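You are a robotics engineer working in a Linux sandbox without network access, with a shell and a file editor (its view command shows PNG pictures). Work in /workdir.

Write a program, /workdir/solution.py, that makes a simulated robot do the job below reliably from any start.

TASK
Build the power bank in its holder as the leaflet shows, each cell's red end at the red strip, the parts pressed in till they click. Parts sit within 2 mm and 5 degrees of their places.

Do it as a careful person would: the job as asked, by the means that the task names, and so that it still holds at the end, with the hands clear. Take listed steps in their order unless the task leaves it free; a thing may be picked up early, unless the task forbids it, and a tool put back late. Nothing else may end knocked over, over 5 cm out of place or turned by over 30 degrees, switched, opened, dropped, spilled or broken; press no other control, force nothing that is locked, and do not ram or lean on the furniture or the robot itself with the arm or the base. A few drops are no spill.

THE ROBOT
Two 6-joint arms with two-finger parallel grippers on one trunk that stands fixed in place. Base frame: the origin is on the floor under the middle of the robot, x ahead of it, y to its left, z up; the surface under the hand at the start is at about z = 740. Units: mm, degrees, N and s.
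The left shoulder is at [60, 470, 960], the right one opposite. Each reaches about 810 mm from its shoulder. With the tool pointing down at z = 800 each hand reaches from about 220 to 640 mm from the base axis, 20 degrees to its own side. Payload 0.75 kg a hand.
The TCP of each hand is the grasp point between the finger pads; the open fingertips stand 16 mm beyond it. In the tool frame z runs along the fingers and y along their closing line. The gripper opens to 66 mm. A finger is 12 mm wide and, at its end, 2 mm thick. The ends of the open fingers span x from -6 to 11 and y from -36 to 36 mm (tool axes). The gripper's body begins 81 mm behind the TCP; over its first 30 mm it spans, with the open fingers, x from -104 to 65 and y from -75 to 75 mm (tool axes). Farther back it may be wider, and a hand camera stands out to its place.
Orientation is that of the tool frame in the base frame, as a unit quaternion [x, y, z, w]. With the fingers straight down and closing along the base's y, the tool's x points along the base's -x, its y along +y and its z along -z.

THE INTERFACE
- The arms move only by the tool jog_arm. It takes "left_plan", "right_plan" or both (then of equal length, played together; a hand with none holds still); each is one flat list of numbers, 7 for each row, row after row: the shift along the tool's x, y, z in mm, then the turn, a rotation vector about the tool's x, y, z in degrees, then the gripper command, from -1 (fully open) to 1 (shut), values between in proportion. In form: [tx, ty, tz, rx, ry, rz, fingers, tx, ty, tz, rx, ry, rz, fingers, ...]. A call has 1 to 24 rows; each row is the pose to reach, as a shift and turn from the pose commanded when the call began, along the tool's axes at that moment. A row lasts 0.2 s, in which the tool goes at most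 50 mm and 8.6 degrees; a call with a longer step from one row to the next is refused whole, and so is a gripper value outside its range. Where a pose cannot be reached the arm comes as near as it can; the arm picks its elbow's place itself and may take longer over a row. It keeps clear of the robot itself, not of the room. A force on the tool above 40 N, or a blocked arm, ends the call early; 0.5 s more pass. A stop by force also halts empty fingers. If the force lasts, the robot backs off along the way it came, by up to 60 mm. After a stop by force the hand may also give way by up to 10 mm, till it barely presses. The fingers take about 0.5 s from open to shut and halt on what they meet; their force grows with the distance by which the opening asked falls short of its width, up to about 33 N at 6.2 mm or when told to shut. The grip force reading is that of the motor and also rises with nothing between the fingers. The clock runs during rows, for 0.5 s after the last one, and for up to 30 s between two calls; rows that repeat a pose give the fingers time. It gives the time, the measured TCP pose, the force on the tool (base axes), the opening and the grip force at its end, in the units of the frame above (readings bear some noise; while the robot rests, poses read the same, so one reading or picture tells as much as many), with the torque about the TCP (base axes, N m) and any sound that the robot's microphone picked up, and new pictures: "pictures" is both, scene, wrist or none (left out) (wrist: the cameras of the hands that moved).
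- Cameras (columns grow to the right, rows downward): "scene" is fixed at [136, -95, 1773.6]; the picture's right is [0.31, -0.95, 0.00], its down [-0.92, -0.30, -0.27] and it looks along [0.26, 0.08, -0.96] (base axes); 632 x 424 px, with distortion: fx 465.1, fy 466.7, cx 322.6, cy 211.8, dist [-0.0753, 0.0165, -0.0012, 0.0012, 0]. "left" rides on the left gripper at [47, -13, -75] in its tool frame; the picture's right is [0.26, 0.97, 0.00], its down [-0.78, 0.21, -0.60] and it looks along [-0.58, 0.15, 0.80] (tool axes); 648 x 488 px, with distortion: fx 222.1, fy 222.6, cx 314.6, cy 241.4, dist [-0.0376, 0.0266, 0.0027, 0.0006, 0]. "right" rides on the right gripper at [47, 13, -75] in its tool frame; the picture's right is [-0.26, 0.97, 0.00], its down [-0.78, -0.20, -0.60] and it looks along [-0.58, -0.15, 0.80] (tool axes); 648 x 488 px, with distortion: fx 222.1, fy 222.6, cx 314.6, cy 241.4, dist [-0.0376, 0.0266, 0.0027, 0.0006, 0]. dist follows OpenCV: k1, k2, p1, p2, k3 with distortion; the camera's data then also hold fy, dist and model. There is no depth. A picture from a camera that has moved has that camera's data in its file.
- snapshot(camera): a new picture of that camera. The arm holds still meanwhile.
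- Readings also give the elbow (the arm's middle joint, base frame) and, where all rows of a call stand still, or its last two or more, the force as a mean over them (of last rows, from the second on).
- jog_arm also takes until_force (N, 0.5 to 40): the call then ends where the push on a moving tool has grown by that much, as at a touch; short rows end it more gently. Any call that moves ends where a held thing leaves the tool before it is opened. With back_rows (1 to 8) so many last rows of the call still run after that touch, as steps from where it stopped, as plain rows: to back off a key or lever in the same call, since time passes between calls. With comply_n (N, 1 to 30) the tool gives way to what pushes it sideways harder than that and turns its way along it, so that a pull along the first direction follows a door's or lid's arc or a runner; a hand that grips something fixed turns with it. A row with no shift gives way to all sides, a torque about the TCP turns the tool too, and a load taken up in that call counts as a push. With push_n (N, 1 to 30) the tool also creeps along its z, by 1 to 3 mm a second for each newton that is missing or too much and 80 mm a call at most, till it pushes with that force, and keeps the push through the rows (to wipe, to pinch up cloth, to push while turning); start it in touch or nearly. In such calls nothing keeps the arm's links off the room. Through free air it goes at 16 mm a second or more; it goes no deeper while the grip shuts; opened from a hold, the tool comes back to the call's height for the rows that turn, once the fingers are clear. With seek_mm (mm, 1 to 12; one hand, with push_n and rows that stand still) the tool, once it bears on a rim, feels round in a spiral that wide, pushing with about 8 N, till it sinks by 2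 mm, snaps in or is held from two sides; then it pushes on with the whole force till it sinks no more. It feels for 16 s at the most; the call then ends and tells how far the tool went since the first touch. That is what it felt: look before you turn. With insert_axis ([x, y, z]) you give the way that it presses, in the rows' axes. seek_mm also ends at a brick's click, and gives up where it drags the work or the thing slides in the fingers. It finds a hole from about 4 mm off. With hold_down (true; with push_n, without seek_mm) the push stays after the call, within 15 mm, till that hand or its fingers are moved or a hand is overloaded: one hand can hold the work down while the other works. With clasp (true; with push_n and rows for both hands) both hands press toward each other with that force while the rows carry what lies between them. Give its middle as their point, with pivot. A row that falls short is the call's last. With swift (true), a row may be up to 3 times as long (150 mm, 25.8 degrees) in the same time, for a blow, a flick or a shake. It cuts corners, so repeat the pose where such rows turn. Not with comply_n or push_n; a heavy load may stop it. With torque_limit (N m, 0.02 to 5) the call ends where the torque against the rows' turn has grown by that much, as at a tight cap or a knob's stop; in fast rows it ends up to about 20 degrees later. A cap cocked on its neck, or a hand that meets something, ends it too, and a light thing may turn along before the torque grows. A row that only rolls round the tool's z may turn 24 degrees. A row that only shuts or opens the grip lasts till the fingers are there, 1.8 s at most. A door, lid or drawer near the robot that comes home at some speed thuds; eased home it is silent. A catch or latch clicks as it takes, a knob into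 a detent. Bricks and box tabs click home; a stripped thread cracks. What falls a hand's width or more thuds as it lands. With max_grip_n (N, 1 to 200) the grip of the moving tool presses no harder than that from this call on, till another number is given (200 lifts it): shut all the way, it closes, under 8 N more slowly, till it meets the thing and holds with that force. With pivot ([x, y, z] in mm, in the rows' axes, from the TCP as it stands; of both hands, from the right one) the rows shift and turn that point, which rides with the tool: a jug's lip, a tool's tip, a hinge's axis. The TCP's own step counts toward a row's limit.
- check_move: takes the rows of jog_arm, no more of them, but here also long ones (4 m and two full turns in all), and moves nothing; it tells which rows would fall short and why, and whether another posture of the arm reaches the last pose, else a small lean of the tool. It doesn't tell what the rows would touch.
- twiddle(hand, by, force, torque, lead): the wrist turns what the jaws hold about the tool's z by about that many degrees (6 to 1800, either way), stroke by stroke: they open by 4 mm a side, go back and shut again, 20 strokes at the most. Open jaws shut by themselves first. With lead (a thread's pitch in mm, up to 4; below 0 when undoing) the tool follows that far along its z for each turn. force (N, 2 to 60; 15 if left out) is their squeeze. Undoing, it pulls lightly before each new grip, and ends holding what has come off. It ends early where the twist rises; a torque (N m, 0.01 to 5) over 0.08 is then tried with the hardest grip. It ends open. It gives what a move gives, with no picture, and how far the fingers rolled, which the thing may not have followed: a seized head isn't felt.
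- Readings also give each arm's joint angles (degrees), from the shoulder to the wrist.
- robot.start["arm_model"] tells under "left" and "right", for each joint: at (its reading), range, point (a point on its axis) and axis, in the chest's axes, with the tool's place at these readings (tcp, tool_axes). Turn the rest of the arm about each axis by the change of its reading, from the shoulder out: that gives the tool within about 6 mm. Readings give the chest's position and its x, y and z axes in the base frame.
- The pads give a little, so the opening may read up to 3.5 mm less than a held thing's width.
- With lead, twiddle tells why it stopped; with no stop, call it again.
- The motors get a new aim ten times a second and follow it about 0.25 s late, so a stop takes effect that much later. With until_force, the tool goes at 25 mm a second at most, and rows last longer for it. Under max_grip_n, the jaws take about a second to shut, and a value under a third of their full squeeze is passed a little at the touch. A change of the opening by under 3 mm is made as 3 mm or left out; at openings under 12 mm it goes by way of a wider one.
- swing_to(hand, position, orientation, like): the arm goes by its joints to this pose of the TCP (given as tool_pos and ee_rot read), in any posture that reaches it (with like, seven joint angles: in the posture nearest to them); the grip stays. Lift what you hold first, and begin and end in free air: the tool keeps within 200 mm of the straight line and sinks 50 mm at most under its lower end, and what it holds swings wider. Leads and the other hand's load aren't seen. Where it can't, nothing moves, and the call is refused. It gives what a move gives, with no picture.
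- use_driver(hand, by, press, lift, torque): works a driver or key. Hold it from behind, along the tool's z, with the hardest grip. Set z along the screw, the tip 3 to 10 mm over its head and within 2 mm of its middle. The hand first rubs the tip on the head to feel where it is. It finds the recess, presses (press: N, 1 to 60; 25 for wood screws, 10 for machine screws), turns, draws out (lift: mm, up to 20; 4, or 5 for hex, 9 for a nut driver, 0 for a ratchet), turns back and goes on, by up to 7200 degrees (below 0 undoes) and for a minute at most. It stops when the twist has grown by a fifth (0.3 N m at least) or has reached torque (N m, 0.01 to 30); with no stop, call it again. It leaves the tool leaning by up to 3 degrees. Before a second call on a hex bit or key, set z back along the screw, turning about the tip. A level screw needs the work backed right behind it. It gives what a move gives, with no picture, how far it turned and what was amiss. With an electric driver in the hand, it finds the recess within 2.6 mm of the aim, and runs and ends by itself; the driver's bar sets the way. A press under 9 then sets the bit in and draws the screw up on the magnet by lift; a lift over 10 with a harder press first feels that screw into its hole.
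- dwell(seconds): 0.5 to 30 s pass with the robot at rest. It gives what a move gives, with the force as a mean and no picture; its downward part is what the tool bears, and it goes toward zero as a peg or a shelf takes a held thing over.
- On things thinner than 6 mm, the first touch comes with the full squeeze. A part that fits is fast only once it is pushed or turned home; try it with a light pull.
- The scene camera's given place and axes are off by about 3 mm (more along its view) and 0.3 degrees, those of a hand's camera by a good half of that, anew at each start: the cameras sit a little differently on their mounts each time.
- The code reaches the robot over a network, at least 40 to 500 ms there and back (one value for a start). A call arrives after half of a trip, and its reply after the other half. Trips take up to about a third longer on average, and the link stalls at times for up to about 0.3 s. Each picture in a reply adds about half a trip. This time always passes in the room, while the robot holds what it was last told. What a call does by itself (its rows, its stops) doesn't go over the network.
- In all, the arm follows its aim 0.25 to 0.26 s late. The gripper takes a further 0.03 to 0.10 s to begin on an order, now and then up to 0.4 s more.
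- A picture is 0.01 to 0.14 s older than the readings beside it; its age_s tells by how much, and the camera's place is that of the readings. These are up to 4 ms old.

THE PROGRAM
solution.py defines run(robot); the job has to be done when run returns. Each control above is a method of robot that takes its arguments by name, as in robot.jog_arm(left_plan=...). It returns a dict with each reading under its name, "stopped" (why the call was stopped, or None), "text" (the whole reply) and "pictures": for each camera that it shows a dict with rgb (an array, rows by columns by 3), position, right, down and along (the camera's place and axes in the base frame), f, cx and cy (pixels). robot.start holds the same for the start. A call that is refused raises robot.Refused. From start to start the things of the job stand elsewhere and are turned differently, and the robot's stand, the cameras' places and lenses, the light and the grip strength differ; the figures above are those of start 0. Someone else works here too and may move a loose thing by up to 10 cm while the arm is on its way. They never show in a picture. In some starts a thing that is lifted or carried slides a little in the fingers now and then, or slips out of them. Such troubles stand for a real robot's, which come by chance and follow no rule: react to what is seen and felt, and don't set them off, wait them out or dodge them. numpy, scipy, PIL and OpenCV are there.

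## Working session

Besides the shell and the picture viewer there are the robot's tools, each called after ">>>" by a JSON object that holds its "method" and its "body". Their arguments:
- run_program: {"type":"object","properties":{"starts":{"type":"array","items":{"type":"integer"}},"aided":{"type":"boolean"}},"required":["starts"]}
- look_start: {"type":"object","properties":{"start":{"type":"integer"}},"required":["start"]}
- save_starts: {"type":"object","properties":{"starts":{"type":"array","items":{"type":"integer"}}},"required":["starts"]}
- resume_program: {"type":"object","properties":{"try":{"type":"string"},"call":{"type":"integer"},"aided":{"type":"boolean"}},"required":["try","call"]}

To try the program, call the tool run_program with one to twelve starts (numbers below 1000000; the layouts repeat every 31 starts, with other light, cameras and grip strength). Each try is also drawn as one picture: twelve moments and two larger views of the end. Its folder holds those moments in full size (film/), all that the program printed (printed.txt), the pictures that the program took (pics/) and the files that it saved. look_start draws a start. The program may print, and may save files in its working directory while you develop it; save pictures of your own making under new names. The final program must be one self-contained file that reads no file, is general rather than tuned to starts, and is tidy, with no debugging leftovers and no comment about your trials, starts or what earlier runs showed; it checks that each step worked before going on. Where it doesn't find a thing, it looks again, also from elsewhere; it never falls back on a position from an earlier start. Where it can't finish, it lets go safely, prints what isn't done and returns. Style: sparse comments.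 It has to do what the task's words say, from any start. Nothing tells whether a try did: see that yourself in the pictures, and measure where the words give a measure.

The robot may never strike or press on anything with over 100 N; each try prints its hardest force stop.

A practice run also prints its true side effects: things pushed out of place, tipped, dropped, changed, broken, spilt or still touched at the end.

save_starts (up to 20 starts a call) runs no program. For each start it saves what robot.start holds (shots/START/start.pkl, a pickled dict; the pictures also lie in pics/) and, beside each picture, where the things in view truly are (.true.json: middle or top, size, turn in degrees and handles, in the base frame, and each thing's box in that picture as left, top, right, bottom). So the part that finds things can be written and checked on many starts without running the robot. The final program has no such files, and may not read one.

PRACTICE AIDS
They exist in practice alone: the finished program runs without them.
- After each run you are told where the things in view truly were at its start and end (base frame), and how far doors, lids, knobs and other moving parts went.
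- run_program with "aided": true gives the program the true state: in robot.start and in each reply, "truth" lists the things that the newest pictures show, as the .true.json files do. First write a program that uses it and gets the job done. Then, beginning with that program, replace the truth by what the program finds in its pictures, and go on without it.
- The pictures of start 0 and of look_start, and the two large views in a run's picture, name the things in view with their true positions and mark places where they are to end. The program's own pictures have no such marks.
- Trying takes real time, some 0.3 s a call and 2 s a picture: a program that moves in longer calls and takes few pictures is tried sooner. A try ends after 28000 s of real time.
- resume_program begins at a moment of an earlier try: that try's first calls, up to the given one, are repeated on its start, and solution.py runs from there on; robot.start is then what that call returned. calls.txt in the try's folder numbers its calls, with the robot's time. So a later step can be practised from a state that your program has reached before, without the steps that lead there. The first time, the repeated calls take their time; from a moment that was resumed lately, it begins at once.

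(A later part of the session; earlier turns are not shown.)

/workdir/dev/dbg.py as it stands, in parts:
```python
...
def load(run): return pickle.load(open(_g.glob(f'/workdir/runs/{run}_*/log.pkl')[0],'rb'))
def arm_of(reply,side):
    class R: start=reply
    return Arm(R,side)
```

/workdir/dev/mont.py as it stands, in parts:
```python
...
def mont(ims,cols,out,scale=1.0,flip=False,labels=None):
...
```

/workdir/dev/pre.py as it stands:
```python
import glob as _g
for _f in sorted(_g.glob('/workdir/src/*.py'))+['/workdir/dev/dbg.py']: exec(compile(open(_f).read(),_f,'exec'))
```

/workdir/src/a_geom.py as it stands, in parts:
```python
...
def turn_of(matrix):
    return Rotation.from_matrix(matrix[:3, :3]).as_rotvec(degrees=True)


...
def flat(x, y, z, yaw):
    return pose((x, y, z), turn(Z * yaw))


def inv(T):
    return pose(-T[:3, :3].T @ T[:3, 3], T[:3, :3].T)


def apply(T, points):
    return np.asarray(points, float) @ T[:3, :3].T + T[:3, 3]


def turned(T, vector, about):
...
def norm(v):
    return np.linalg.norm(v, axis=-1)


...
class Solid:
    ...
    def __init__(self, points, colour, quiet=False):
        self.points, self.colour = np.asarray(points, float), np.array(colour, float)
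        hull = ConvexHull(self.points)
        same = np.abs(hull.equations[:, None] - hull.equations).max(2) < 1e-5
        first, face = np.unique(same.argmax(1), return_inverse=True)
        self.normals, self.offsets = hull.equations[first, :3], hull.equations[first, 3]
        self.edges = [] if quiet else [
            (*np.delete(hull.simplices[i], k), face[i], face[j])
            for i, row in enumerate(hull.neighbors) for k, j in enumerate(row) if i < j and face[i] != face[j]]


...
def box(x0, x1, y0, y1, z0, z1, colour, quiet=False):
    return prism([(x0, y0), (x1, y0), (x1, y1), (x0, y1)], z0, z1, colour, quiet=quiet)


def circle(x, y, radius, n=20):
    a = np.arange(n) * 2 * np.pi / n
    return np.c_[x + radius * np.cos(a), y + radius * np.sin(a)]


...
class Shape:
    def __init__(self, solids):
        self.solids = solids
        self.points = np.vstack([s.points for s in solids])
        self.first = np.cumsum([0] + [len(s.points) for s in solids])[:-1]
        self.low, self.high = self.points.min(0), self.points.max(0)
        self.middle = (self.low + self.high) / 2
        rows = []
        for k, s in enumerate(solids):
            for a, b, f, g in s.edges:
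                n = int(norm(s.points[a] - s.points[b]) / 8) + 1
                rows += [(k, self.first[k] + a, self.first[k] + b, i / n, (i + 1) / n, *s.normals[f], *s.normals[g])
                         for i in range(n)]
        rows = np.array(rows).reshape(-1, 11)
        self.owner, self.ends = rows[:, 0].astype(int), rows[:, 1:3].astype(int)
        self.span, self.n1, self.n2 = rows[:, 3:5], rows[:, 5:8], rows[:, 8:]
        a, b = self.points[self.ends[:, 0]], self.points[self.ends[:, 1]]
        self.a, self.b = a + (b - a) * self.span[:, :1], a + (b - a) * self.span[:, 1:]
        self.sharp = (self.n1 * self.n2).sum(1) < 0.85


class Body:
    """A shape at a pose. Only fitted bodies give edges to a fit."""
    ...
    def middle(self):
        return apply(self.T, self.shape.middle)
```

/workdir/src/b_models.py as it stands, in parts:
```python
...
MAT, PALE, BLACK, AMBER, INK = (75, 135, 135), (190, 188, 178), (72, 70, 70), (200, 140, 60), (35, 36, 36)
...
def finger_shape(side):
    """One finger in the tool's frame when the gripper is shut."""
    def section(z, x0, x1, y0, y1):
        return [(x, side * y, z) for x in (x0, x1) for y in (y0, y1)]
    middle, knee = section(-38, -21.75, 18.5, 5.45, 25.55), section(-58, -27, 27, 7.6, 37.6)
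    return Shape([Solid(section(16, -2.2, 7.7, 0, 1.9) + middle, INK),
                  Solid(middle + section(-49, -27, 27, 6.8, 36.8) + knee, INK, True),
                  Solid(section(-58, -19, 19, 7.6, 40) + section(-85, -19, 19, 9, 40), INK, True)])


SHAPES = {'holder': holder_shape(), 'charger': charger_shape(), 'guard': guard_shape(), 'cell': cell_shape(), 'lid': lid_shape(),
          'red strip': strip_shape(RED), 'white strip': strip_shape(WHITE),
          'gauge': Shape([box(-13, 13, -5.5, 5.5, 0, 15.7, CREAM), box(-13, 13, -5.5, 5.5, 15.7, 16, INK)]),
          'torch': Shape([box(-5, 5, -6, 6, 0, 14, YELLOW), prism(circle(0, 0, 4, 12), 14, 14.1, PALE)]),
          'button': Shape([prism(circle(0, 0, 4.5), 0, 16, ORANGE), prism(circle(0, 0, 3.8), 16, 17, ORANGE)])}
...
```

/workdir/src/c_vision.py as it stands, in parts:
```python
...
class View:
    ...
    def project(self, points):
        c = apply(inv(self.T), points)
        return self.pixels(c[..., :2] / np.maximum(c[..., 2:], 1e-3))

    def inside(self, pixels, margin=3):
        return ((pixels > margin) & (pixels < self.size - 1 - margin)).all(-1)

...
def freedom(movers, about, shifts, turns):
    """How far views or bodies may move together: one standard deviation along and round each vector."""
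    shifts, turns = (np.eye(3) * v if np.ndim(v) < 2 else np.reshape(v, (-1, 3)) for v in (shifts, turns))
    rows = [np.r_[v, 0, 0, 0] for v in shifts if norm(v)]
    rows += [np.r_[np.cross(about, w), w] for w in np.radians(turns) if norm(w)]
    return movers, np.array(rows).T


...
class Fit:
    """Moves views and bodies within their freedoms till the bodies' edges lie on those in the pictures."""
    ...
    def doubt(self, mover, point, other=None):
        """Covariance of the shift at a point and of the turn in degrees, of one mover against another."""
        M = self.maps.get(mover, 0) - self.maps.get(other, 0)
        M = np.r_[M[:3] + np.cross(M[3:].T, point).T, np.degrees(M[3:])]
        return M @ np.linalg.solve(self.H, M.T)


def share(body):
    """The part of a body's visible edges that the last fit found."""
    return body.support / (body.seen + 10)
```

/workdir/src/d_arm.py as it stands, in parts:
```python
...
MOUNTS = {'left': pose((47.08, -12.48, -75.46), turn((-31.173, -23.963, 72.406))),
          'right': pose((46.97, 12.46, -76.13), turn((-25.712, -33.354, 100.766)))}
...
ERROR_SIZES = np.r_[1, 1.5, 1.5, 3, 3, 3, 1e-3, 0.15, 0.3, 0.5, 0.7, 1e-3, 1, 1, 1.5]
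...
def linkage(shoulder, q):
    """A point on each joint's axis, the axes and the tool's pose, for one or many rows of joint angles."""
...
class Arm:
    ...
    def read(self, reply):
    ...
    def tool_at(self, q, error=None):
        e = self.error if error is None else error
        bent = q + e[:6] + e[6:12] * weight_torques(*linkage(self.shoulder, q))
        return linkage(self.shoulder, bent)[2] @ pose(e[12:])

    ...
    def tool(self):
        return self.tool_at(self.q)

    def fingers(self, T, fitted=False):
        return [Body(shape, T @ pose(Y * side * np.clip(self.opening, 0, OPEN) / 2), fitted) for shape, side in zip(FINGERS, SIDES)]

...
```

```bash
cd /workdir; cat > /tmp/t2.py <<'E'
exec(open('/workdir/dev/pre.py').read())
from scipy.optimize import least_squares
D=load('008'); H=D['H']
for side in ('right','left'):
    # mount
    scenes=[]
    for o in D['obs']:
        if o[0]=='f' and o[1]==side:
            r=D['log'][o[3]][2]; A=arm_of(r,side); v=View(r['pictures'][side],MOUNTS[side]); scenes.append((v,A.fingers(np.eye(4),True)))
    views=[v for v,_ in scenes]
    t=time.time(); f=Fit(scenes,[freedom(views,MOUNTS[side][:3,3],1.7,.2)],(12,5,3))
    M=views[0].T; print(side,'mount',M[:3,3]-MOUNTS[side][:3,3],turn_of(M@inv(MOUNTS[side])),np.sqrt(np.diag(f.doubt(views[0],np.zeros(3)))),[round(share(b),2) for _,bs in scenes for b in bs],time.time()-t)
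    given=inv(A.tool)@views[-1].read; print('given',given[:3,3]-MOUNTS[side][:3,3])
    S=[]; e=np.zeros(15); Hb=Body(SHAPES['holder'],flat(H[0],H[1],740,0)); ims=[]
    def resid(e,s):
        q,C,W=s; E=A.tool_at(q,e)@M@inv(C)
        return np.r_[apply(E,Hb.middle)-Hb.middle,turn_of(E)]
    for o in D['obs']:
        if o[0]=='h' and o[1]==side:
            r=D['log'][o[3]][2]; A=arm_of(r,side); A.error=e; v=View(r['pictures'][side],A.tool@M)
            t=time.time(); k=1 if len(S)<2 else .3
            f=Fit([(v,[Hb]+A.fingers(A.tool))],[freedom([v],A.tool[:3,3],12*k,4*k)],(40,16,6,3) if k==1 else (12,5,3))
            P=f.doubt(v,Hb.middle); W=np.linalg.inv(np.linalg.cholesky(P+np.diag([.3]*3+[.15]*3)**2))
            s=(A.q,v.T,W); pre=resid(e,s); S.append(s)
            e=least_squares(lambda x:np.r_[x,np.concatenate([s[2]@resid(x*ERROR_SIZES,s) for s in S])],e/ERROR_SIZES).x*ERROR_SIZES
            print(A.q.round(),'share %.2f'%share(Hb),'pre',pre,'sd',np.sqrt(np.diag(P)),'%.1f'%(time.time()-t))
    print(e); R=np.array([resid(e,s) for s in S]); print('rms',np.sqrt((R**2).mean(0)))
E
python /tmp/t2.py
```

```text
right mount [-1.1   2.05  1.07] [-0.02  0.03 -0.1 ] [0.06 0.04 0.15 0.09 0.07 0.06] [np.float64(0.4), np.float64(0.0), np.float64(0.91), np.float64(0.34), np.float64(0.92), np.float64(0.55), np.float64(0.89), np.float64(0.7)] 0.06815791130065918
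given [-0.02 -0.   -0.11]
[  43.   39.   72.    9.   43. -157.] share 0.77 pre [ 0.03 -1.8   3.37  2.1   2.06 -3.33] sd [0.06 0.06 0.16 0.13 0.24 0.05] 0.1
[  44.   52.   56.    2.   42. -137.] share 0.88 pre [-0.1   0.12 -1.34  0.09 -0.39  0.03] sd [0.05 0.06 0.12 0.11 0.2  0.05] 0.1
[  50.   44.   64.  -18.   37. -107.] share 0.86 pre [-0.13  0.18  0.12  0.01 -0.21 -0.21] sd [0.09 0.06 0.17 0.13 0.28 0.07] 0.1
[ 48.  49.  60. -13.  49. -97.] share 0.78 pre [-0.05 -0.48 -0.87  0.08 -0.14 -0.08] sd [0.06 0.05 0.14 0.11 0.23 0.05] 0.1
[ 49.  61.  37.  -0.  43. -94.] share 0.75 pre [-0.21 -0.02 -0.15  0.53 -0.03  0.13] sd [0.04 0.04 0.16 0.15 0.18 0.06] 0.1
[ 49.  46.  59.  -6.  38. -75.] share 0.84 pre [ 0.06 -0.19  0.71 -0.23  0.13 -0.06] sd [0.05 0.11 0.26 0.18 0.21 0.07] 0.2
[ 47.  53.  49.  -7.  47. -61.] share 0.70 pre [-0.07 -0.52  0.79  0.   -0.19  0.14] sd [0.05 0.07 0.17 0.13 0.19 0.06] 0.1
[ 35.  48.  55.  28.  51. -71.] share 0.90 pre [ 0.61  0.68  0.65  0.13 -0.22  0.14] sd [0.05 0.13 0.16 0.11 0.18 0.07] 0.1
[ 50.  43.  67. -27.  40. -16.] share 0.80 pre [ 0.43 -0.13 -0.16 -0.17  0.39 -0.26] sd [0.1  0.13 0.23 0.15 0.2  0.1 ] 0.2
[ 50.  55.  36. -12.  67. -18.] share 0.82 pre [-0.07  0.56 -0.58  0.11  0.14  0.02] sd [0.09 0.08 0.24 0.17 0.24 0.08] 0.2
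[ 52.  55.  46. -15.  42.   1.] share 0.82 pre [ 0.1  -0.05  0.02  0.19  0.27  0.13] sd [0.14 0.08 0.19 0.14 0.14 0.1 ] 0.2
[ 51.  49.  61. -17.  46.  17.] share 0.82 pre [-0.41  0.35 -0.55  0.07  0.41  0.03] sd [0.12 0.07 0.13 0.1  0.13 0.08] 0.3
[39. 48. 62. 32. 41. -8.] share 0.77 pre [-0.55  0.56  0.01  0.01  0.49  0.14] sd [0.06 0.04 0.11 0.1  0.13 0.05] 0.3
[44. 39. 72.  2. 32. 30.] share 0.83 pre [ 0.25  0.09 -0.4  -0.11  0.48  0.01] sd [0.07 0.05 0.13 0.12 0.14 0.06] 0.2
[39. 55. 49. 16. 51. 35.] share 0.72 pre [ 0.23 -0.25 -0.2   0.13  0.22  0.14] sd [0.04 0.06 0.09 0.1  0.14 0.04] 0.3
[45. 48. 51.  4. 56. 57.] share 0.77 pre [-0.19 -0.12 -0.17 -0.06  0.32 -0.07] sd [0.07 0.09 0.17 0.16 0.2  0.07] 0.2
[39. 37. 80. 18. 26. 58.] share 0.78 pre [0.24 0.09 0.24 0.01 0.38 0.18] sd [0.07 0.07 0.16 0.14 0.19 0.06] 0.5
[ 53.  55.  51. -27.  57. 107.] share 0.84 pre [-0.42 -0.09 -0.64  0.4   0.29  0.13] sd [0.09 0.07 0.13 0.12 0.13 0.08] 0.3
[ 48.  58.  44. -12.  53. 110.] share 0.68 pre [ 0.02 -0.24 -0.46  0.38  0.16  0.17] sd [0.06 0.06 0.15 0.14 0.2  0.07] 0.2
[ 45.  41.  65.  -1.  41. 116.] share 0.69 pre [-1.04 -0.17 -0.76 -0.29  0.28  0.05] sd [0.09 0.1  0.21 0.17 0.27 0.08] 0.3
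[ 44.  47.  57.  -4.  56. 133.] share 0.80 pre [ 0.32 -0.11 -0.44 -0.19 -0.63 -0.01] sd [0.05 0.06 0.17 0.17 0.23 0.06] 0.5
[ 36.  47.  55.  21.  56. 129.] share 0.87 pre [ 0.67  0.43  0.29  0.   -0.38  0.05] sd [0.06 0.08 0.19 0.14 0.23 0.05] 0.4
[ 0.84  0.91 -1.32 -2.42  0.28 -1.82 -0.   -0.05  0.19  0.11 -0.01  0.    0.5   0.06  0.71]
rms [0.3  0.27 0.35 0.19 0.33 0.09]
left mount [-2.81  0.47  4.97] [-0.11 -0.12 -0.1 ] [0.05 0.03 0.12 0.07 0.06 0.05] [np.float64(0.03), np.float64(0.04), np.float64(0.59), np.float64(0.95), np.float64(0.67), np.float64(0.86), np.float64(0.85), np.float64(0.83)] 0.06532025337219238
given [ 0.94 -0.67 -0.48]
[ -40.   49.   47.   -9.   69. -145.] share 0.85 pre [ 1.5   1.55  0.07  0.97 -1.01  0.62] sd [0.06 0.09 0.17 0.15 0.25 0.06] 0.1
[-36.  46.  72. -43.  43. -99.] share 0.78 pre [ 0.03 -1.28 -0.59  0.12 -0.13 -0.19] sd [0.05 0.07 0.12 0.13 0.22 0.05] 0.1
[ -48.   49.   60.   13.   41. -132.] share 0.74 pre [-0.45 -0.12  0.12  0.1   0.35  0.07] sd [0.06 0.07 0.11 0.1  0.17 0.05] 0.1
[ -48.   51.   54.   17.   44. -121.] share 0.80 pre [0.03 0.24 0.11 0.14 0.34 0.03] sd [0.06 0.06 0.16 0.12 0.25 0.07] 0.1
[ -48.   45.   65.   32.   45. -119.] share 0.71 pre [ 0.11  0.18  0.79 -0.09  0.38  0.14] sd [0.06 0.05 0.17 0.15 0.16 0.06] 0.1
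[-42.  47.  63.  -5.  51. -76.] share 0.74 pre [-0.35  0.42 -0.21  0.1   0.33  0.  ] sd [0.06 0.07 0.13 0.11 0.18 0.06] 0.1
[-41.  57.  41.  -2.  77. -65.] share 0.70 pre [ 0.02  0.55 -0.24  0.1  -0.02 -0.  ] sd [0.06 0.06 0.11 0.1  0.18 0.05] 0.2
[-38.  44.  59. -10.  50. -45.] share 0.73 pre [ 0.18  0.35 -0.2   0.48 -0.05  0.15] sd [0.06 0.06 0.14 0.12 0.21 0.06] 0.2
[-47.  47.  56.  14.  55. -47.] share 0.84 pre [ 0.4   0.06  0.38  0.02  0.29 -0.07] sd [0.06 0.08 0.11 0.11 0.14 0.05] 0.2
[-41.  50.  48.   3.  64. -25.] share 0.76 pre [ 0.36 -0.09  0.12  0.12  0.26  0.07] sd [0.05 0.05 0.13 0.11 0.18 0.04] 0.2
[-42.  58.  37.   7.  77. -13.] share 0.67 pre [ 0.15  0.23 -0.17  0.39  0.21 -0.03] sd [0.05 0.06 0.15 0.13 0.2  0.04] 0.2
[-38.  57.  38.  -7.  71.   7.] share 0.78 pre [ 0.52 -0.11 -0.22  0.25 -0.02  0.1 ] sd [0.05 0.06 0.14 0.13 0.23 0.06] 0.2
[-46.  54.  42.   5.  67.  15.] share 0.72 pre [ 0.16 -0.38 -0.05  0.15  0.32 -0.01] sd [0.08 0.05 0.16 0.12 0.2  0.07] 0.3
[-45.  50.  54.   7.  49.  27.] share 0.76 pre [ 0.03 -0.13 -0.07  0.13 -0.18  0.05] sd [0.05 0.07 0.14 0.13 0.21 0.08] 0.2
[-49.  53.  48.   7.  54.  41.] share 0.70 pre [ 0.5  -0.16 -0.31  0.21 -0.16  0.04] sd [0.07 0.07 0.19 0.16 0.21 0.08] 0.2
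[-39.  49.  45. -12.  77.  65.] share 0.88 pre [-0.09 -0.03 -0.13  0.14 -0.68  0.15] sd [0.08 0.07 0.18 0.14 0.26 0.06] 0.3
[-40.  49.  51. -16.  57.  84.] share 0.86 pre [ 0.46 -0.14 -0.57  0.16 -0.41  0.1 ] sd [0.04 0.1  0.17 0.13 0.18 0.06] 0.3
[-42.  48.  62.  -1.  41.  89.] share 0.86 pre [ 0.63 -0.13 -0.04 -0.03 -0.51  0.03] sd [0.05 0.04 0.1  0.1  0.18 0.05] 0.4
[-44.  39.  78.   7.  35.  95.] share 0.85 pre [-0.06  0.29 -0.3   0.11 -0.24  0.02] sd [0.06 0.05 0.13 0.1  0.21 0.05] 0.3
[-38.  60.  35.  -7.  78. 120.] share 0.75 pre [-0.14  0.2  -0.3   0.13 -0.7   0.03] sd [0.05 0.05 0.13 0.11 0.2  0.05] 0.3
[-37.  51.  59. -33.  55. 154.] share 0.77 pre [-0.12 -0.34 -0.39 -0.09 -0.09  0.18] sd [0.05 0.04 0.08 0.09 0.18 0.04] 0.3
[-43.  43.  66.   5.  53. 140.] share 0.85 pre [-0.29  0.62 -0.57 -0.02 -0.2   0.06] sd [0.05 0.07 0.13 0.1  0.2  0.05] 0.5
[ 0.76  0.01 -0.35 -1.88  0.04  1.66  0.   -0.01  0.15 -0.09 -0.13  0.    0.35 -0.08  0.52]
rms [0.25 0.18 0.24 0.17 0.34 0.07]
```

```bash
cd /workdir; cat > /tmp/t3.py <<'E'
exec(open('/workdir/dev/pre.py').read())
D=load('008'); ims=[]
for o in D['obs']:
    if o[0]=='o':
        r=D['log'][o[3]][2]; p=r['pictures']['right']; v=View(p); T=linkage(np.array([60,470,960.]),o[1])[2]
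        im=(255*(v.rgb/255.)**.5).astype(np.uint8).copy()
        for z in (-81,-111):
            c=v.project(apply(T,[(-104,-75,z),(65,-75,z),(65,75,z),(-104,75,z)]))
            cv2.polylines(im,[c.astype(np.int32)],True,(255,255,0),1)
            cv2.circle(im,tuple(((c[1]+c[2])/2).astype(int)),3,(255,0,0),-1)
        c=v.project(apply(T,(0,0,-90))).astype(int); x=int(np.clip(c[0]-170,0,648-340)); y=int(np.clip(c[1]-170,0,488-340))
        ims.append(np.rot90(im[y:y+340,x:x+340],0))
mont(ims,4,'v/hand.png',1.4,True)
E
python /tmp/t3.py
```

```text
(no output)
```

View /workdir/v/hand.png

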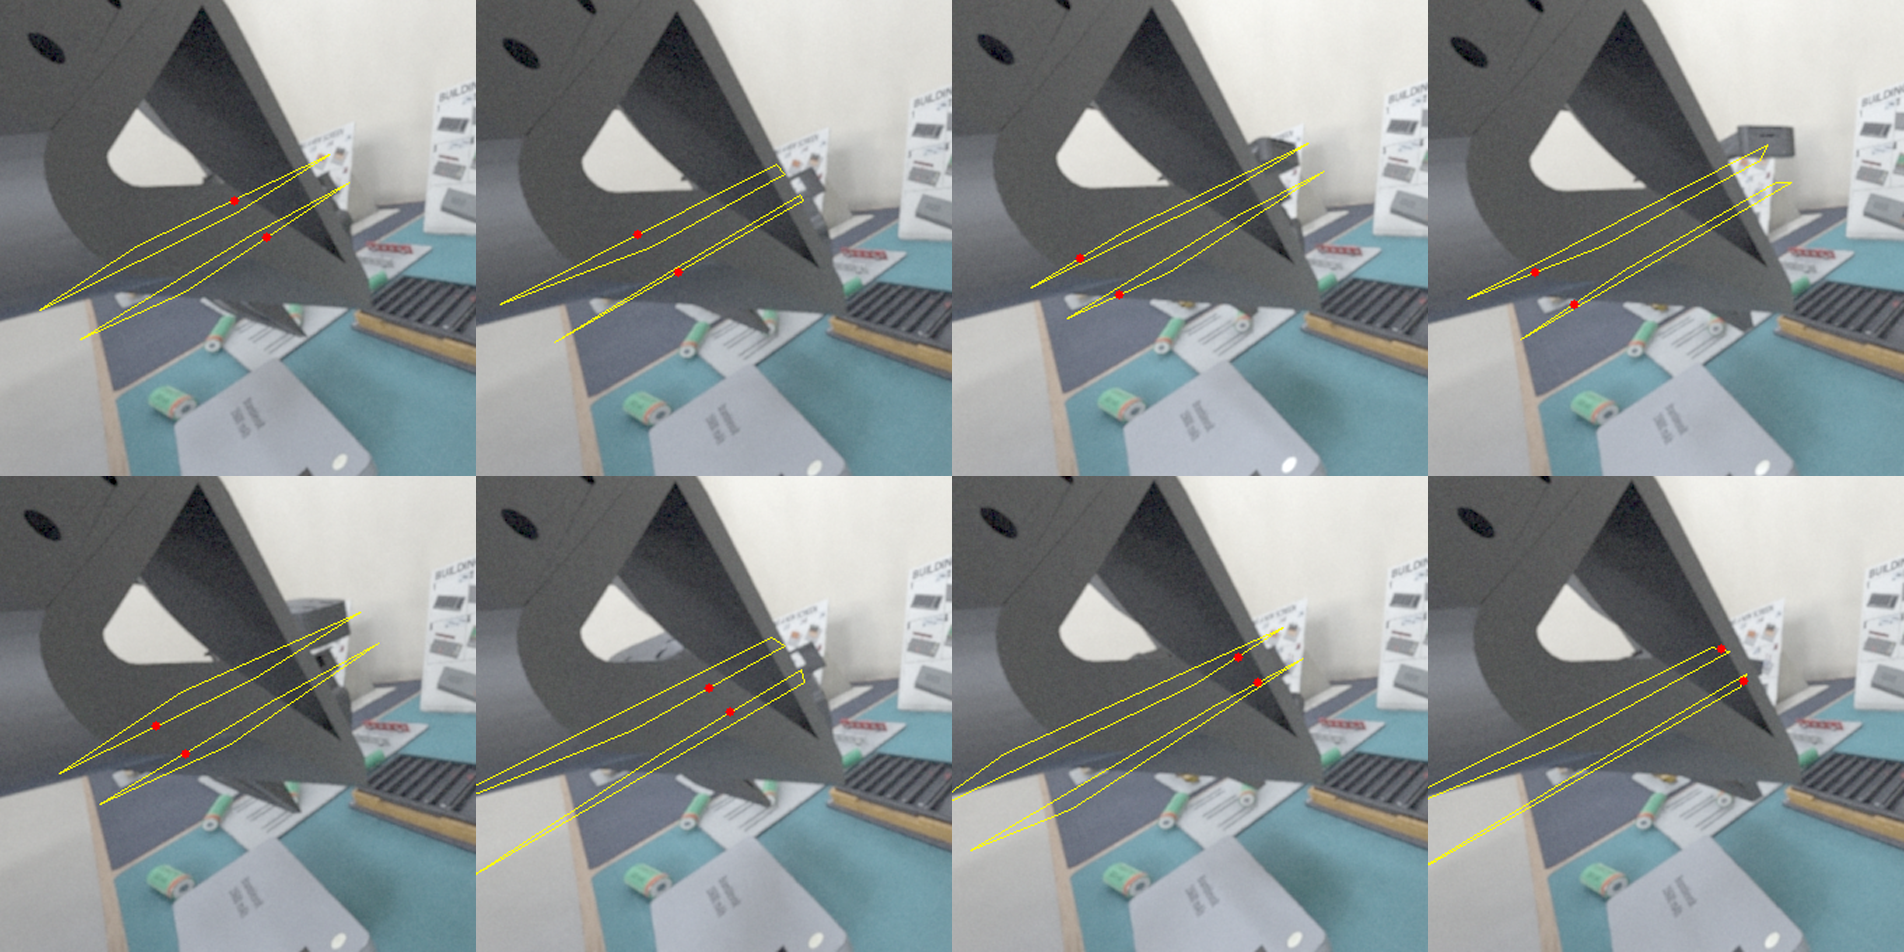

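```bash
cd /workdir; cat > /tmp/t4.py <<'E'
exec(open('/workdir/dev/pre.py').read())
import json,glob
def truth(s):
    T={}
    for f in glob.glob(f'/workdir/shots/{s}/pics/*.true.json'):
        for t in json.load(open(f))['things']: T[(t['name'],tuple(t['centre']))]=t
    return list(T.values())
def need(p,along,offs,lim=597,z=None):
    best=(99,)
    for side,sy in (('L',470),('R',-470)):
        for side_t in (0,5,10,15,20,25,30):
            for th in sorted(range(-60,61,2),key=abs):
                for o in offs:
                    a=np.array(along,float); c=np.cross(a,Z); c*=np.sign(c@(np.array(p)-(60,sy,960)))
                    d=-Z*np.cos(np.radians(th))+a*np.sin(np.radians(th)); d=d*np.cos(np.radians(side_t))+c*np.sin(np.radians(side_t))
                    w=np.array(p)+a*o-216*d
                    if norm(w-(60,sy,960))<lim: best=min(best,(side_t*3+abs(th) if abs(th)>44 else side_t*3+abs(th)/10-50,side,th,side_t,o))
    return best[1:]
for s in range(31):
    T=truth(s); g=lambda n:[t for t in T if t['name']==n]
    r=g('red contact strip'); w=g('white contact strip'); p=g('protection board'); c=g('charger board')
    if not r: print(s,'no red'); continue
    R=np.array(r[0]['centre']); H=np.array([485 if R[0]<610 else 535, round((R[1]-250)/50)*50+15,0.])
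    print(s,H[:2],'red',R[:2],need(R+(0,0,3),Y,(-55,0,55)),'seat',need(H+(34,21,770),Y,(-55,0,55)),'| guard',p and (p[0]['centre'][:2],need(np.array(p[0]['centre'])+(0,0,3),Y,(-22,0,22))),need(H+(0,-49,770),X,(-22,0,22)),'| ch',c and (c[0]['centre'][:2],need(c[0]['centre'],Y,(0,))),need(H+(0,-78,763),Y,(0,)))
E
python /tmp/t4.py
```

```text
0 [485. -85.] red [578. 150.] ('L', 0, 0, 55) seat ('R', 0, 0, -55) | guard ([436.0, -268.0], ('R', 0, 0, -22)) ('R', 0, 0, -22) | ch ([424.0, -354.0], ('R', 0, 0, 0)) ('R', 0, 0, 0)
1 [535. -35.] red [629. 192.] ('L', -12, 0, 55) seat ('R', 26, 0, -55) | guard ([549.0, -252.0], ('R', 0, 0, -22)) ('R', 0, 0, -22) | ch ([518.0, -333.0], ('R', 0, 0, 0)) ('R', 0, 0, 0)
2 [535.  15.] red [659. 247.] ('L', -8, 5, 55) seat ('L', -20, 0, 55) | guard ([656.0, -185.0], ('R', 32, 5, -22)) ('R', 14, 0, -22) | ch ([625.0, -267.0], ('R', 4, 0, 0)) ('R', 14, 0, 0)
3 [535. -35.] red [628. 200.] ('L', -10, 0, 55) seat ('R', 26, 0, -55) | guard ([628.0, -230.0], ('R', 10, 0, -22)) ('R', 0, 0, -22) | ch ([609.0, -315.0], ('R', 0, 0, 0)) ('R', 0, 0, 0)
4 [485.  65.] red [578. 300.] ('L', 0, 0, -55) seat ('L', 0, 0, 55) | guard ([516.0, -134.0], ('R', 0, 0, -22)) ('L', 6, 0, -22) | ch ([493.0, -219.0], ('R', 0, 0, 0)) ('R', 12, 0, 0)
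5 [485.  65.] red [573. 317.] ('L', 0, 0, -55) seat ('L', 0, 0, 55) | guard ([504.0, -122.0], ('R', 0, 0, -22)) ('L', 6, 0, -22) | ch ([483.0, -207.0], ('R', 0, 0, 0)) ('R', 12, 0, 0)
6 [535. -35.] red [648. 206.] ('L', -30, 0, 55) seat ('R', 26, 0, -55) | guard ([611.0, -220.0], ('R', 0, 0, -22)) ('R', 0, 0, -22) | ch ([592.0, -305.0], ('R', 0, 0, 0)) ('R', 0, 0, 0)
7 [535. -35.] red [639. 203.] ('L', -18, 0, 55) seat ('R', 26, 0, -55) | guard ([524.0, -246.0], ('R', 0, 0, -22)) ('R', 0, 0, -22) | ch ([473.0, -317.0], ('R', 0, 0, 0)) ('R', 0, 0, 0)
8 [535. -35.] red [628. 200.] ('L', -10, 0, 55) seat ('R', 26, 0, -55) | guard ([595.0, -254.0], ('R', 0, 0, -22)) ('R', 0, 0, -22) | ch ([561.0, -335.0], ('R', 0, 0, 0)) ('R', 0, 0, 0)
9 [485. -35.] red [577. 188.] ('L', 0, 0, 0) seat ('R', 6, 0, -55) | guard ([546.0, -247.0], ('R', 0, 0, -22)) ('R', 0, 0, -22) | ch ([517.0, -329.0], ('R', 0, 0, 0)) ('R', 0, 0, 0)
10 [485.  15.] red [578. 250.] ('L', 0, 0, -55) seat ('L', 0, 0, 55) | guard ([549.0, -209.0], ('R', 0, 0, -22)) ('R', 0, 0, -22) | ch ([521.0, -291.0], ('R', 0, 0, 0)) ('R', 0, 0, 0)
11 [485.  15.] red [597. 238.] ('L', 0, 0, 0) seat ('L', 0, 0, 55) | guard ([577.0, -169.0], ('R', 0, 0, -22)) ('R', 0, 0, -22) | ch ([558.0, -254.0], ('R', 0, 0, 0)) ('R', 0, 0, 0)
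12 [485.  65.] red [586. 284.] ('L', 0, 0, -55) seat ('L', 0, 0, 55) | guard ([562.0, -120.0], ('R', 2, 0, -22)) ('L', 6, 0, -22) | ch ([542.0, -205.0], ('R', 0, 0, 0)) ('R', 12, 0, 0)
13 [535. -35.] red [628. 200.] ('L', -10, 0, 55) seat ('R', 26, 0, -55) | guard ([629.0, -208.0], ('R', 16, 0, -22)) ('R', 0, 0, -22) | ch ([613.0, -294.0], ('R', 0, 0, 0)) ('R', 0, 0, 0)
14 [485.  15.] red [600. 233.] ('L', 0, 0, 0) seat ('L', 0, 0, 55) | guard ([579.0, -174.0], ('R', 0, 0, -22)) ('R', 0, 0, -22) | ch ([557.0, -258.0], ('R', 0, 0, 0)) ('R', 0, 0, 0)
15 [535. -35.] red [628. 200.] ('L', -10, 0, 55) seat ('R', 26, 0, -55) | guard ([564.0, -212.0], ('R', 0, 0, -22)) ('R', 0, 0, -22) | ch ([546.0, -298.0], ('R', 0, 0, 0)) ('R', 0, 0, 0)
16 [535. -35.] red [614. 207.] ('L', 0, 0, 55) seat ('R', 26, 0, -55) | guard ([591.0, -214.0], ('R', 0, 0, -22)) ('R', 0, 0, -22) | ch ([563.0, -297.0], ('R', 0, 0, 0)) ('R', 0, 0, 0)
17 [485.  15.] red [590. 246.] ('L', 0, 0, 0) seat ('L', 0, 0, 55) | guard ([526.0, -188.0], ('R', 0, 0, -22)) ('R', 0, 0, -22) | ch ([496.0, -270.0], ('R', 0, 0, 0)) ('R', 0, 0, 0)
18 [ 535. -135.] red [638.  94.] ('L', -32, 5, 55) seat ('R', 0, 0, -55) | guard ([655.0, -312.0], ('R', 24, 0, -22)) ('R', 0, 0, -22) | ch ([641.0, -398.0], ('R', 0, 0, 0)) ('R', 0, 0, 0)
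19 [535. -35.] red [628. 200.] ('L', -10, 0, 55) seat ('R', 26, 0, -55) | guard ([575.0, -238.0], ('R', 0, 0, -22)) ('R', 0, 0, -22) | ch ([532.0, -314.0], ('R', 0, 0, 0)) ('R', 0, 0, 0)
20 [485.  15.] red [578. 250.] ('L', 0, 0, -55) seat ('L', 0, 0, 55) | guard ([539.0, -190.0], ('R', 0, 0, -22)) ('R', 0, 0, -22) | ch ([512.0, -273.0], ('R', 0, 0, 0)) ('R', 0, 0, 0)
21 [535. -35.] red [650. 201.] ('L', -38, 0, 55) seat ('R', 26, 0, -55) | guard ([505.0, -217.0], ('R', 0, 0, -22)) ('R', 0, 0, -22) | ch ([492.0, -303.0], ('R', 0, 0, 0)) ('R', 0, 0, 0)
22 [535.  15.] red [628. 250.] ('L', 0, 0, 55) seat ('L', -20, 0, 55) | guard ([633.0, -205.0], ('R', 22, 0, -22)) ('R', 14, 0, -22) | ch ([602.0, -286.0], ('R', 0, 0, 0)) ('R', 14, 0, 0)
23 [485. -35.] red [599. 194.] ('L', 0, 0, 55) seat ('R', 6, 0, -55) | guard ([564.0, -208.0], ('R', 0, 0, -22)) ('R', 0, 0, -22) | ch ([563.0, -295.0], ('R', 0, 0, 0)) ('R', 0, 0, 0)
24 [535.  65.] red [628. 300.] ('L', 0, 0, 0) seat ('L', -6, 0, 55) | guard ([606.0, -150.0], ('R', 16, 0, -22)) ('L', 18, 0, -22) | ch ([558.0, -223.0], ('R', 0, 0, 0)) ('R', 28, 0, 0)
25 [535. 115.] red [628. 350.] ('L', 0, 0, -55) seat ('L', 0, 0, 55) | guard ([585.0, -98.0], ('R', 18, 0, -22)) ('L', 4, 0, -22) | ch ([555.0, -180.0], ('R', 0, 0, 0)) ('L', -20, 0, 0)
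26 [485.  15.] red [597. 251.] ('L', 0, 0, 0) seat ('L', 0, 0, 55) | guard ([556.0, -163.0], ('R', 0, 0, -22)) ('R', 0, 0, -22) | ch ([534.0, -248.0], ('R', 0, 0, 0)) ('R', 0, 0, 0)
27 [535. -35.] red [614. 206.] ('L', 0, 0, 55) seat ('R', 26, 0, -55) | guard ([568.0, -249.0], ('R', 0, 0, -22)) ('R', 0, 0, -22) | ch ([523.0, -324.0], ('R', 0, 0, 0)) ('R', 0, 0, 0)
28 [485. -35.] red [602. 194.] ('L', 0, 0, 55) seat ('R', 6, 0, -55) | guard ([521.0, -251.0], ('R', 0, 0, -22)) ('R', 0, 0, -22) | ch ([494.0, -334.0], ('R', 0, 0, 0)) ('R', 0, 0, 0)
29 [535. -35.] red [640. 187.] ('L', -24, 0, 55) seat ('R', 26, 0, -55) | guard ([524.0, -250.0], ('R', 0, 0, -22)) ('R', 0, 0, -22) | ch ([490.0, -330.0], ('R', 0, 0, 0)) ('R', 0, 0, 0)
30 [535.  15.] red [630. 251.] ('L', 0, 0, 55) seat ('L', -20, 0, 55) | guard ([587.0, -197.0], ('R', 0, 0, -22)) ('R', 14, 0, -22) | ch ([558.0, -280.0], ('R', 0, 0, 0)) ('R', 14, 0, 0)
```

```bash
cd /workdir; python - <<'E'
import re
p='src/a_geom.py'; s=open(p).read()
s=s.replace('''        self.points, self.colour = np.asarray(points, float), np.array(colour, float)
''','''        self.points, self.colour, self.quiet = np.asarray(points, float), np.array(colour, float), quiet
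''').replace('''        self.edges = [] if quiet else [
            (*np.delete(hull.simplices[i], k), face[i], face[j])
            for i, row in enumerate(hull.neighbors) for k, j in enumerate(row) if i < j and face[i] != face[j]]
''','''        self.edges = [(*np.delete(hull.simplices[i], k), face[i], face[j])
                      for i, row in enumerate(hull.neighbors) for k, j in enumerate(row) if i < j and face[i] != face[j]]
''').replace('''    def __init__(self, solids):
        self.solids = solids
''','''    def __init__(self, solids, grain=5):
        self.solids = solids
        self.planes = np.vstack([np.c_[s.normals, s.offsets] for s in solids])
        self.first_plane = np.cumsum([0] + [len(s.offsets) for s in solids])[:-1]
        self.skin = np.unique(np.vstack([np.linspace(s.points[a], s.points[b], int(norm(s.points[a] - s.points[b]) / grain) + 2)
                                         for s in solids for a, b, _, _ in s.edges]).round(1), axis=0)
''').replace('''            for a, b, f, g in s.edges:
                n = int(''','''            for a, b, f, g in [] if s.quiet else s.edges:
                n = int(''').replace('''        self.middle = (self.low + self.high) / 2
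''','''        self.middle, self.radius = (self.low + self.high) / 2, norm(self.high - self.low) / 2
''').replace('''        return apply(self.T, self.shape.middle)
''','''        return apply(self.T, self.shape.middle)

    def distance(self, points, far):
        """How near the nearest of the points comes, below zero inside."""
        s, p = self.shape, apply(inv(self.T), points)
        p = p[((p > s.low - far) & (p < s.high + far)).all(1)]
        return np.maximum.reduceat(p @ s.planes[:, :3].T + s.planes[:, 3], s.first_plane, axis=1).min(initial=far)


def clearance(these, those, far=6.0):
    least = far
    for a, b in itertools.product(these, those):
        if norm(a.middle - b.middle) < a.shape.radius + b.shape.radius + far:
            least = min(least, a.distance(apply(b.T, b.shape.skin), far), b.distance(apply(a.T, a.shape.skin), far))
    return least
''').replace('''def apply(T, points):
    return np.asarray(points, float) @ T[:3, :3].T + T[:3, 3]
''','''def apply(T, points):
    """One pose applied to many points, or many poses to one point."""
    return np.asarray(points, float) @ np.swapaxes(T[..., :3, :3], -1, -2) + T[..., :3, 3]
''').replace("Rotation.from_matrix(matrix[:3, :3])","Rotation.from_matrix(matrix[..., :3, :3])")
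open(p,'w').write(s)
p='src/b_models.py'; s=open(p).read()
s=s.replace('''section(-85, -19, 19, 9, 40), INK, True)])''','''section(-85, -19, 19, 9, 40), INK, True)], 2.5)''')
s+='''PALM = Shape([box(-40, 40, -75, 75, -150, -81, INK, True), box(-104, 0, -28, 28, -140, -81, INK, True),
              box(30, 65, -32, 32, -110, -68, INK, True), box(-40, 40, -45, 45, -235, -150, INK, True)], 12)
'''
open(p,'w').write(s)
E
python - <<'E'
import pickle
st=pickle.load(open('/workdir/shots/2/start.pkl','rb'))
print(st['arm_model']['right'])
E
cat runs/008_start2/calls.txt | head -20; ls runs/008_start2/film
```

```text
{'at': [54.27, 27.37, 0.0, 63.58, 0.08, 90.42, 53.84], 'range': [[-175.0, 175.0], [-104.0, 70.0], [0.0, 0.0], [2.0, 178.0], [-175.0, 175.0], [-105.0, 126.0], [-175.0, 175.0]], 'point': [[60.0, -470.0, -48.1], [60.0, -470.0, 0.0], [60.0, -470.0, 0.0], [171.4, -315.1, 239.0], [288.2, -152.8, 235.7], [346.6, -71.6, 234.0], [345.0, -73.6, 129.3]], 'axis': [[0.0, 0.0, 1.0], [-0.8118, 0.584, 0.0], [0.0, 0.0, 0.0], [-0.8118, 0.584, 0.0], [0.5839, 0.8117, -0.0167], [-0.8118, 0.584, 0.0014], [-0.0152, -0.0187, -0.9997]], 'slides': [False, False, False, False, False, False, False], 'tcp': [343.7, -75.3, 34.3], 'tool_axes': [[-0.9999, -0.0066, 0.0145], [-0.0069, 0.9998, -0.0186], [-0.0144, -0.0187, -0.9997]]}
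1 2.6 s jog_arm
2 5.6 s jog_arm
3 7.3 s jog_arm
4 9.2 s jog_arm
5 11.2 s jog_arm
6 13.2 s jog_arm
7 18.6 s jog_arm
8 19.8 s jog_arm
9 21.9 s jog_arm
10 24.3 s jog_arm
11 26.3 s jog_arm
12 28.6 s jog_arm
13 30.8 s jog_arm
14 32.8 s jog_arm
15 35.4 s jog_arm
16 38.5 s jog_arm
17 40.9 s jog_arm
18 43.1 s jog_arm
19 45.2 s jog_arm
20 48.2 s jog_arm
00_0s.png
01_24s.png
02_45s.png
03_72s.png
04_97s.png
05_117s.png
06_147s.png
07_174s.png
08_221s.png
09_277s.png
10_327s.png
11_404s.png
```

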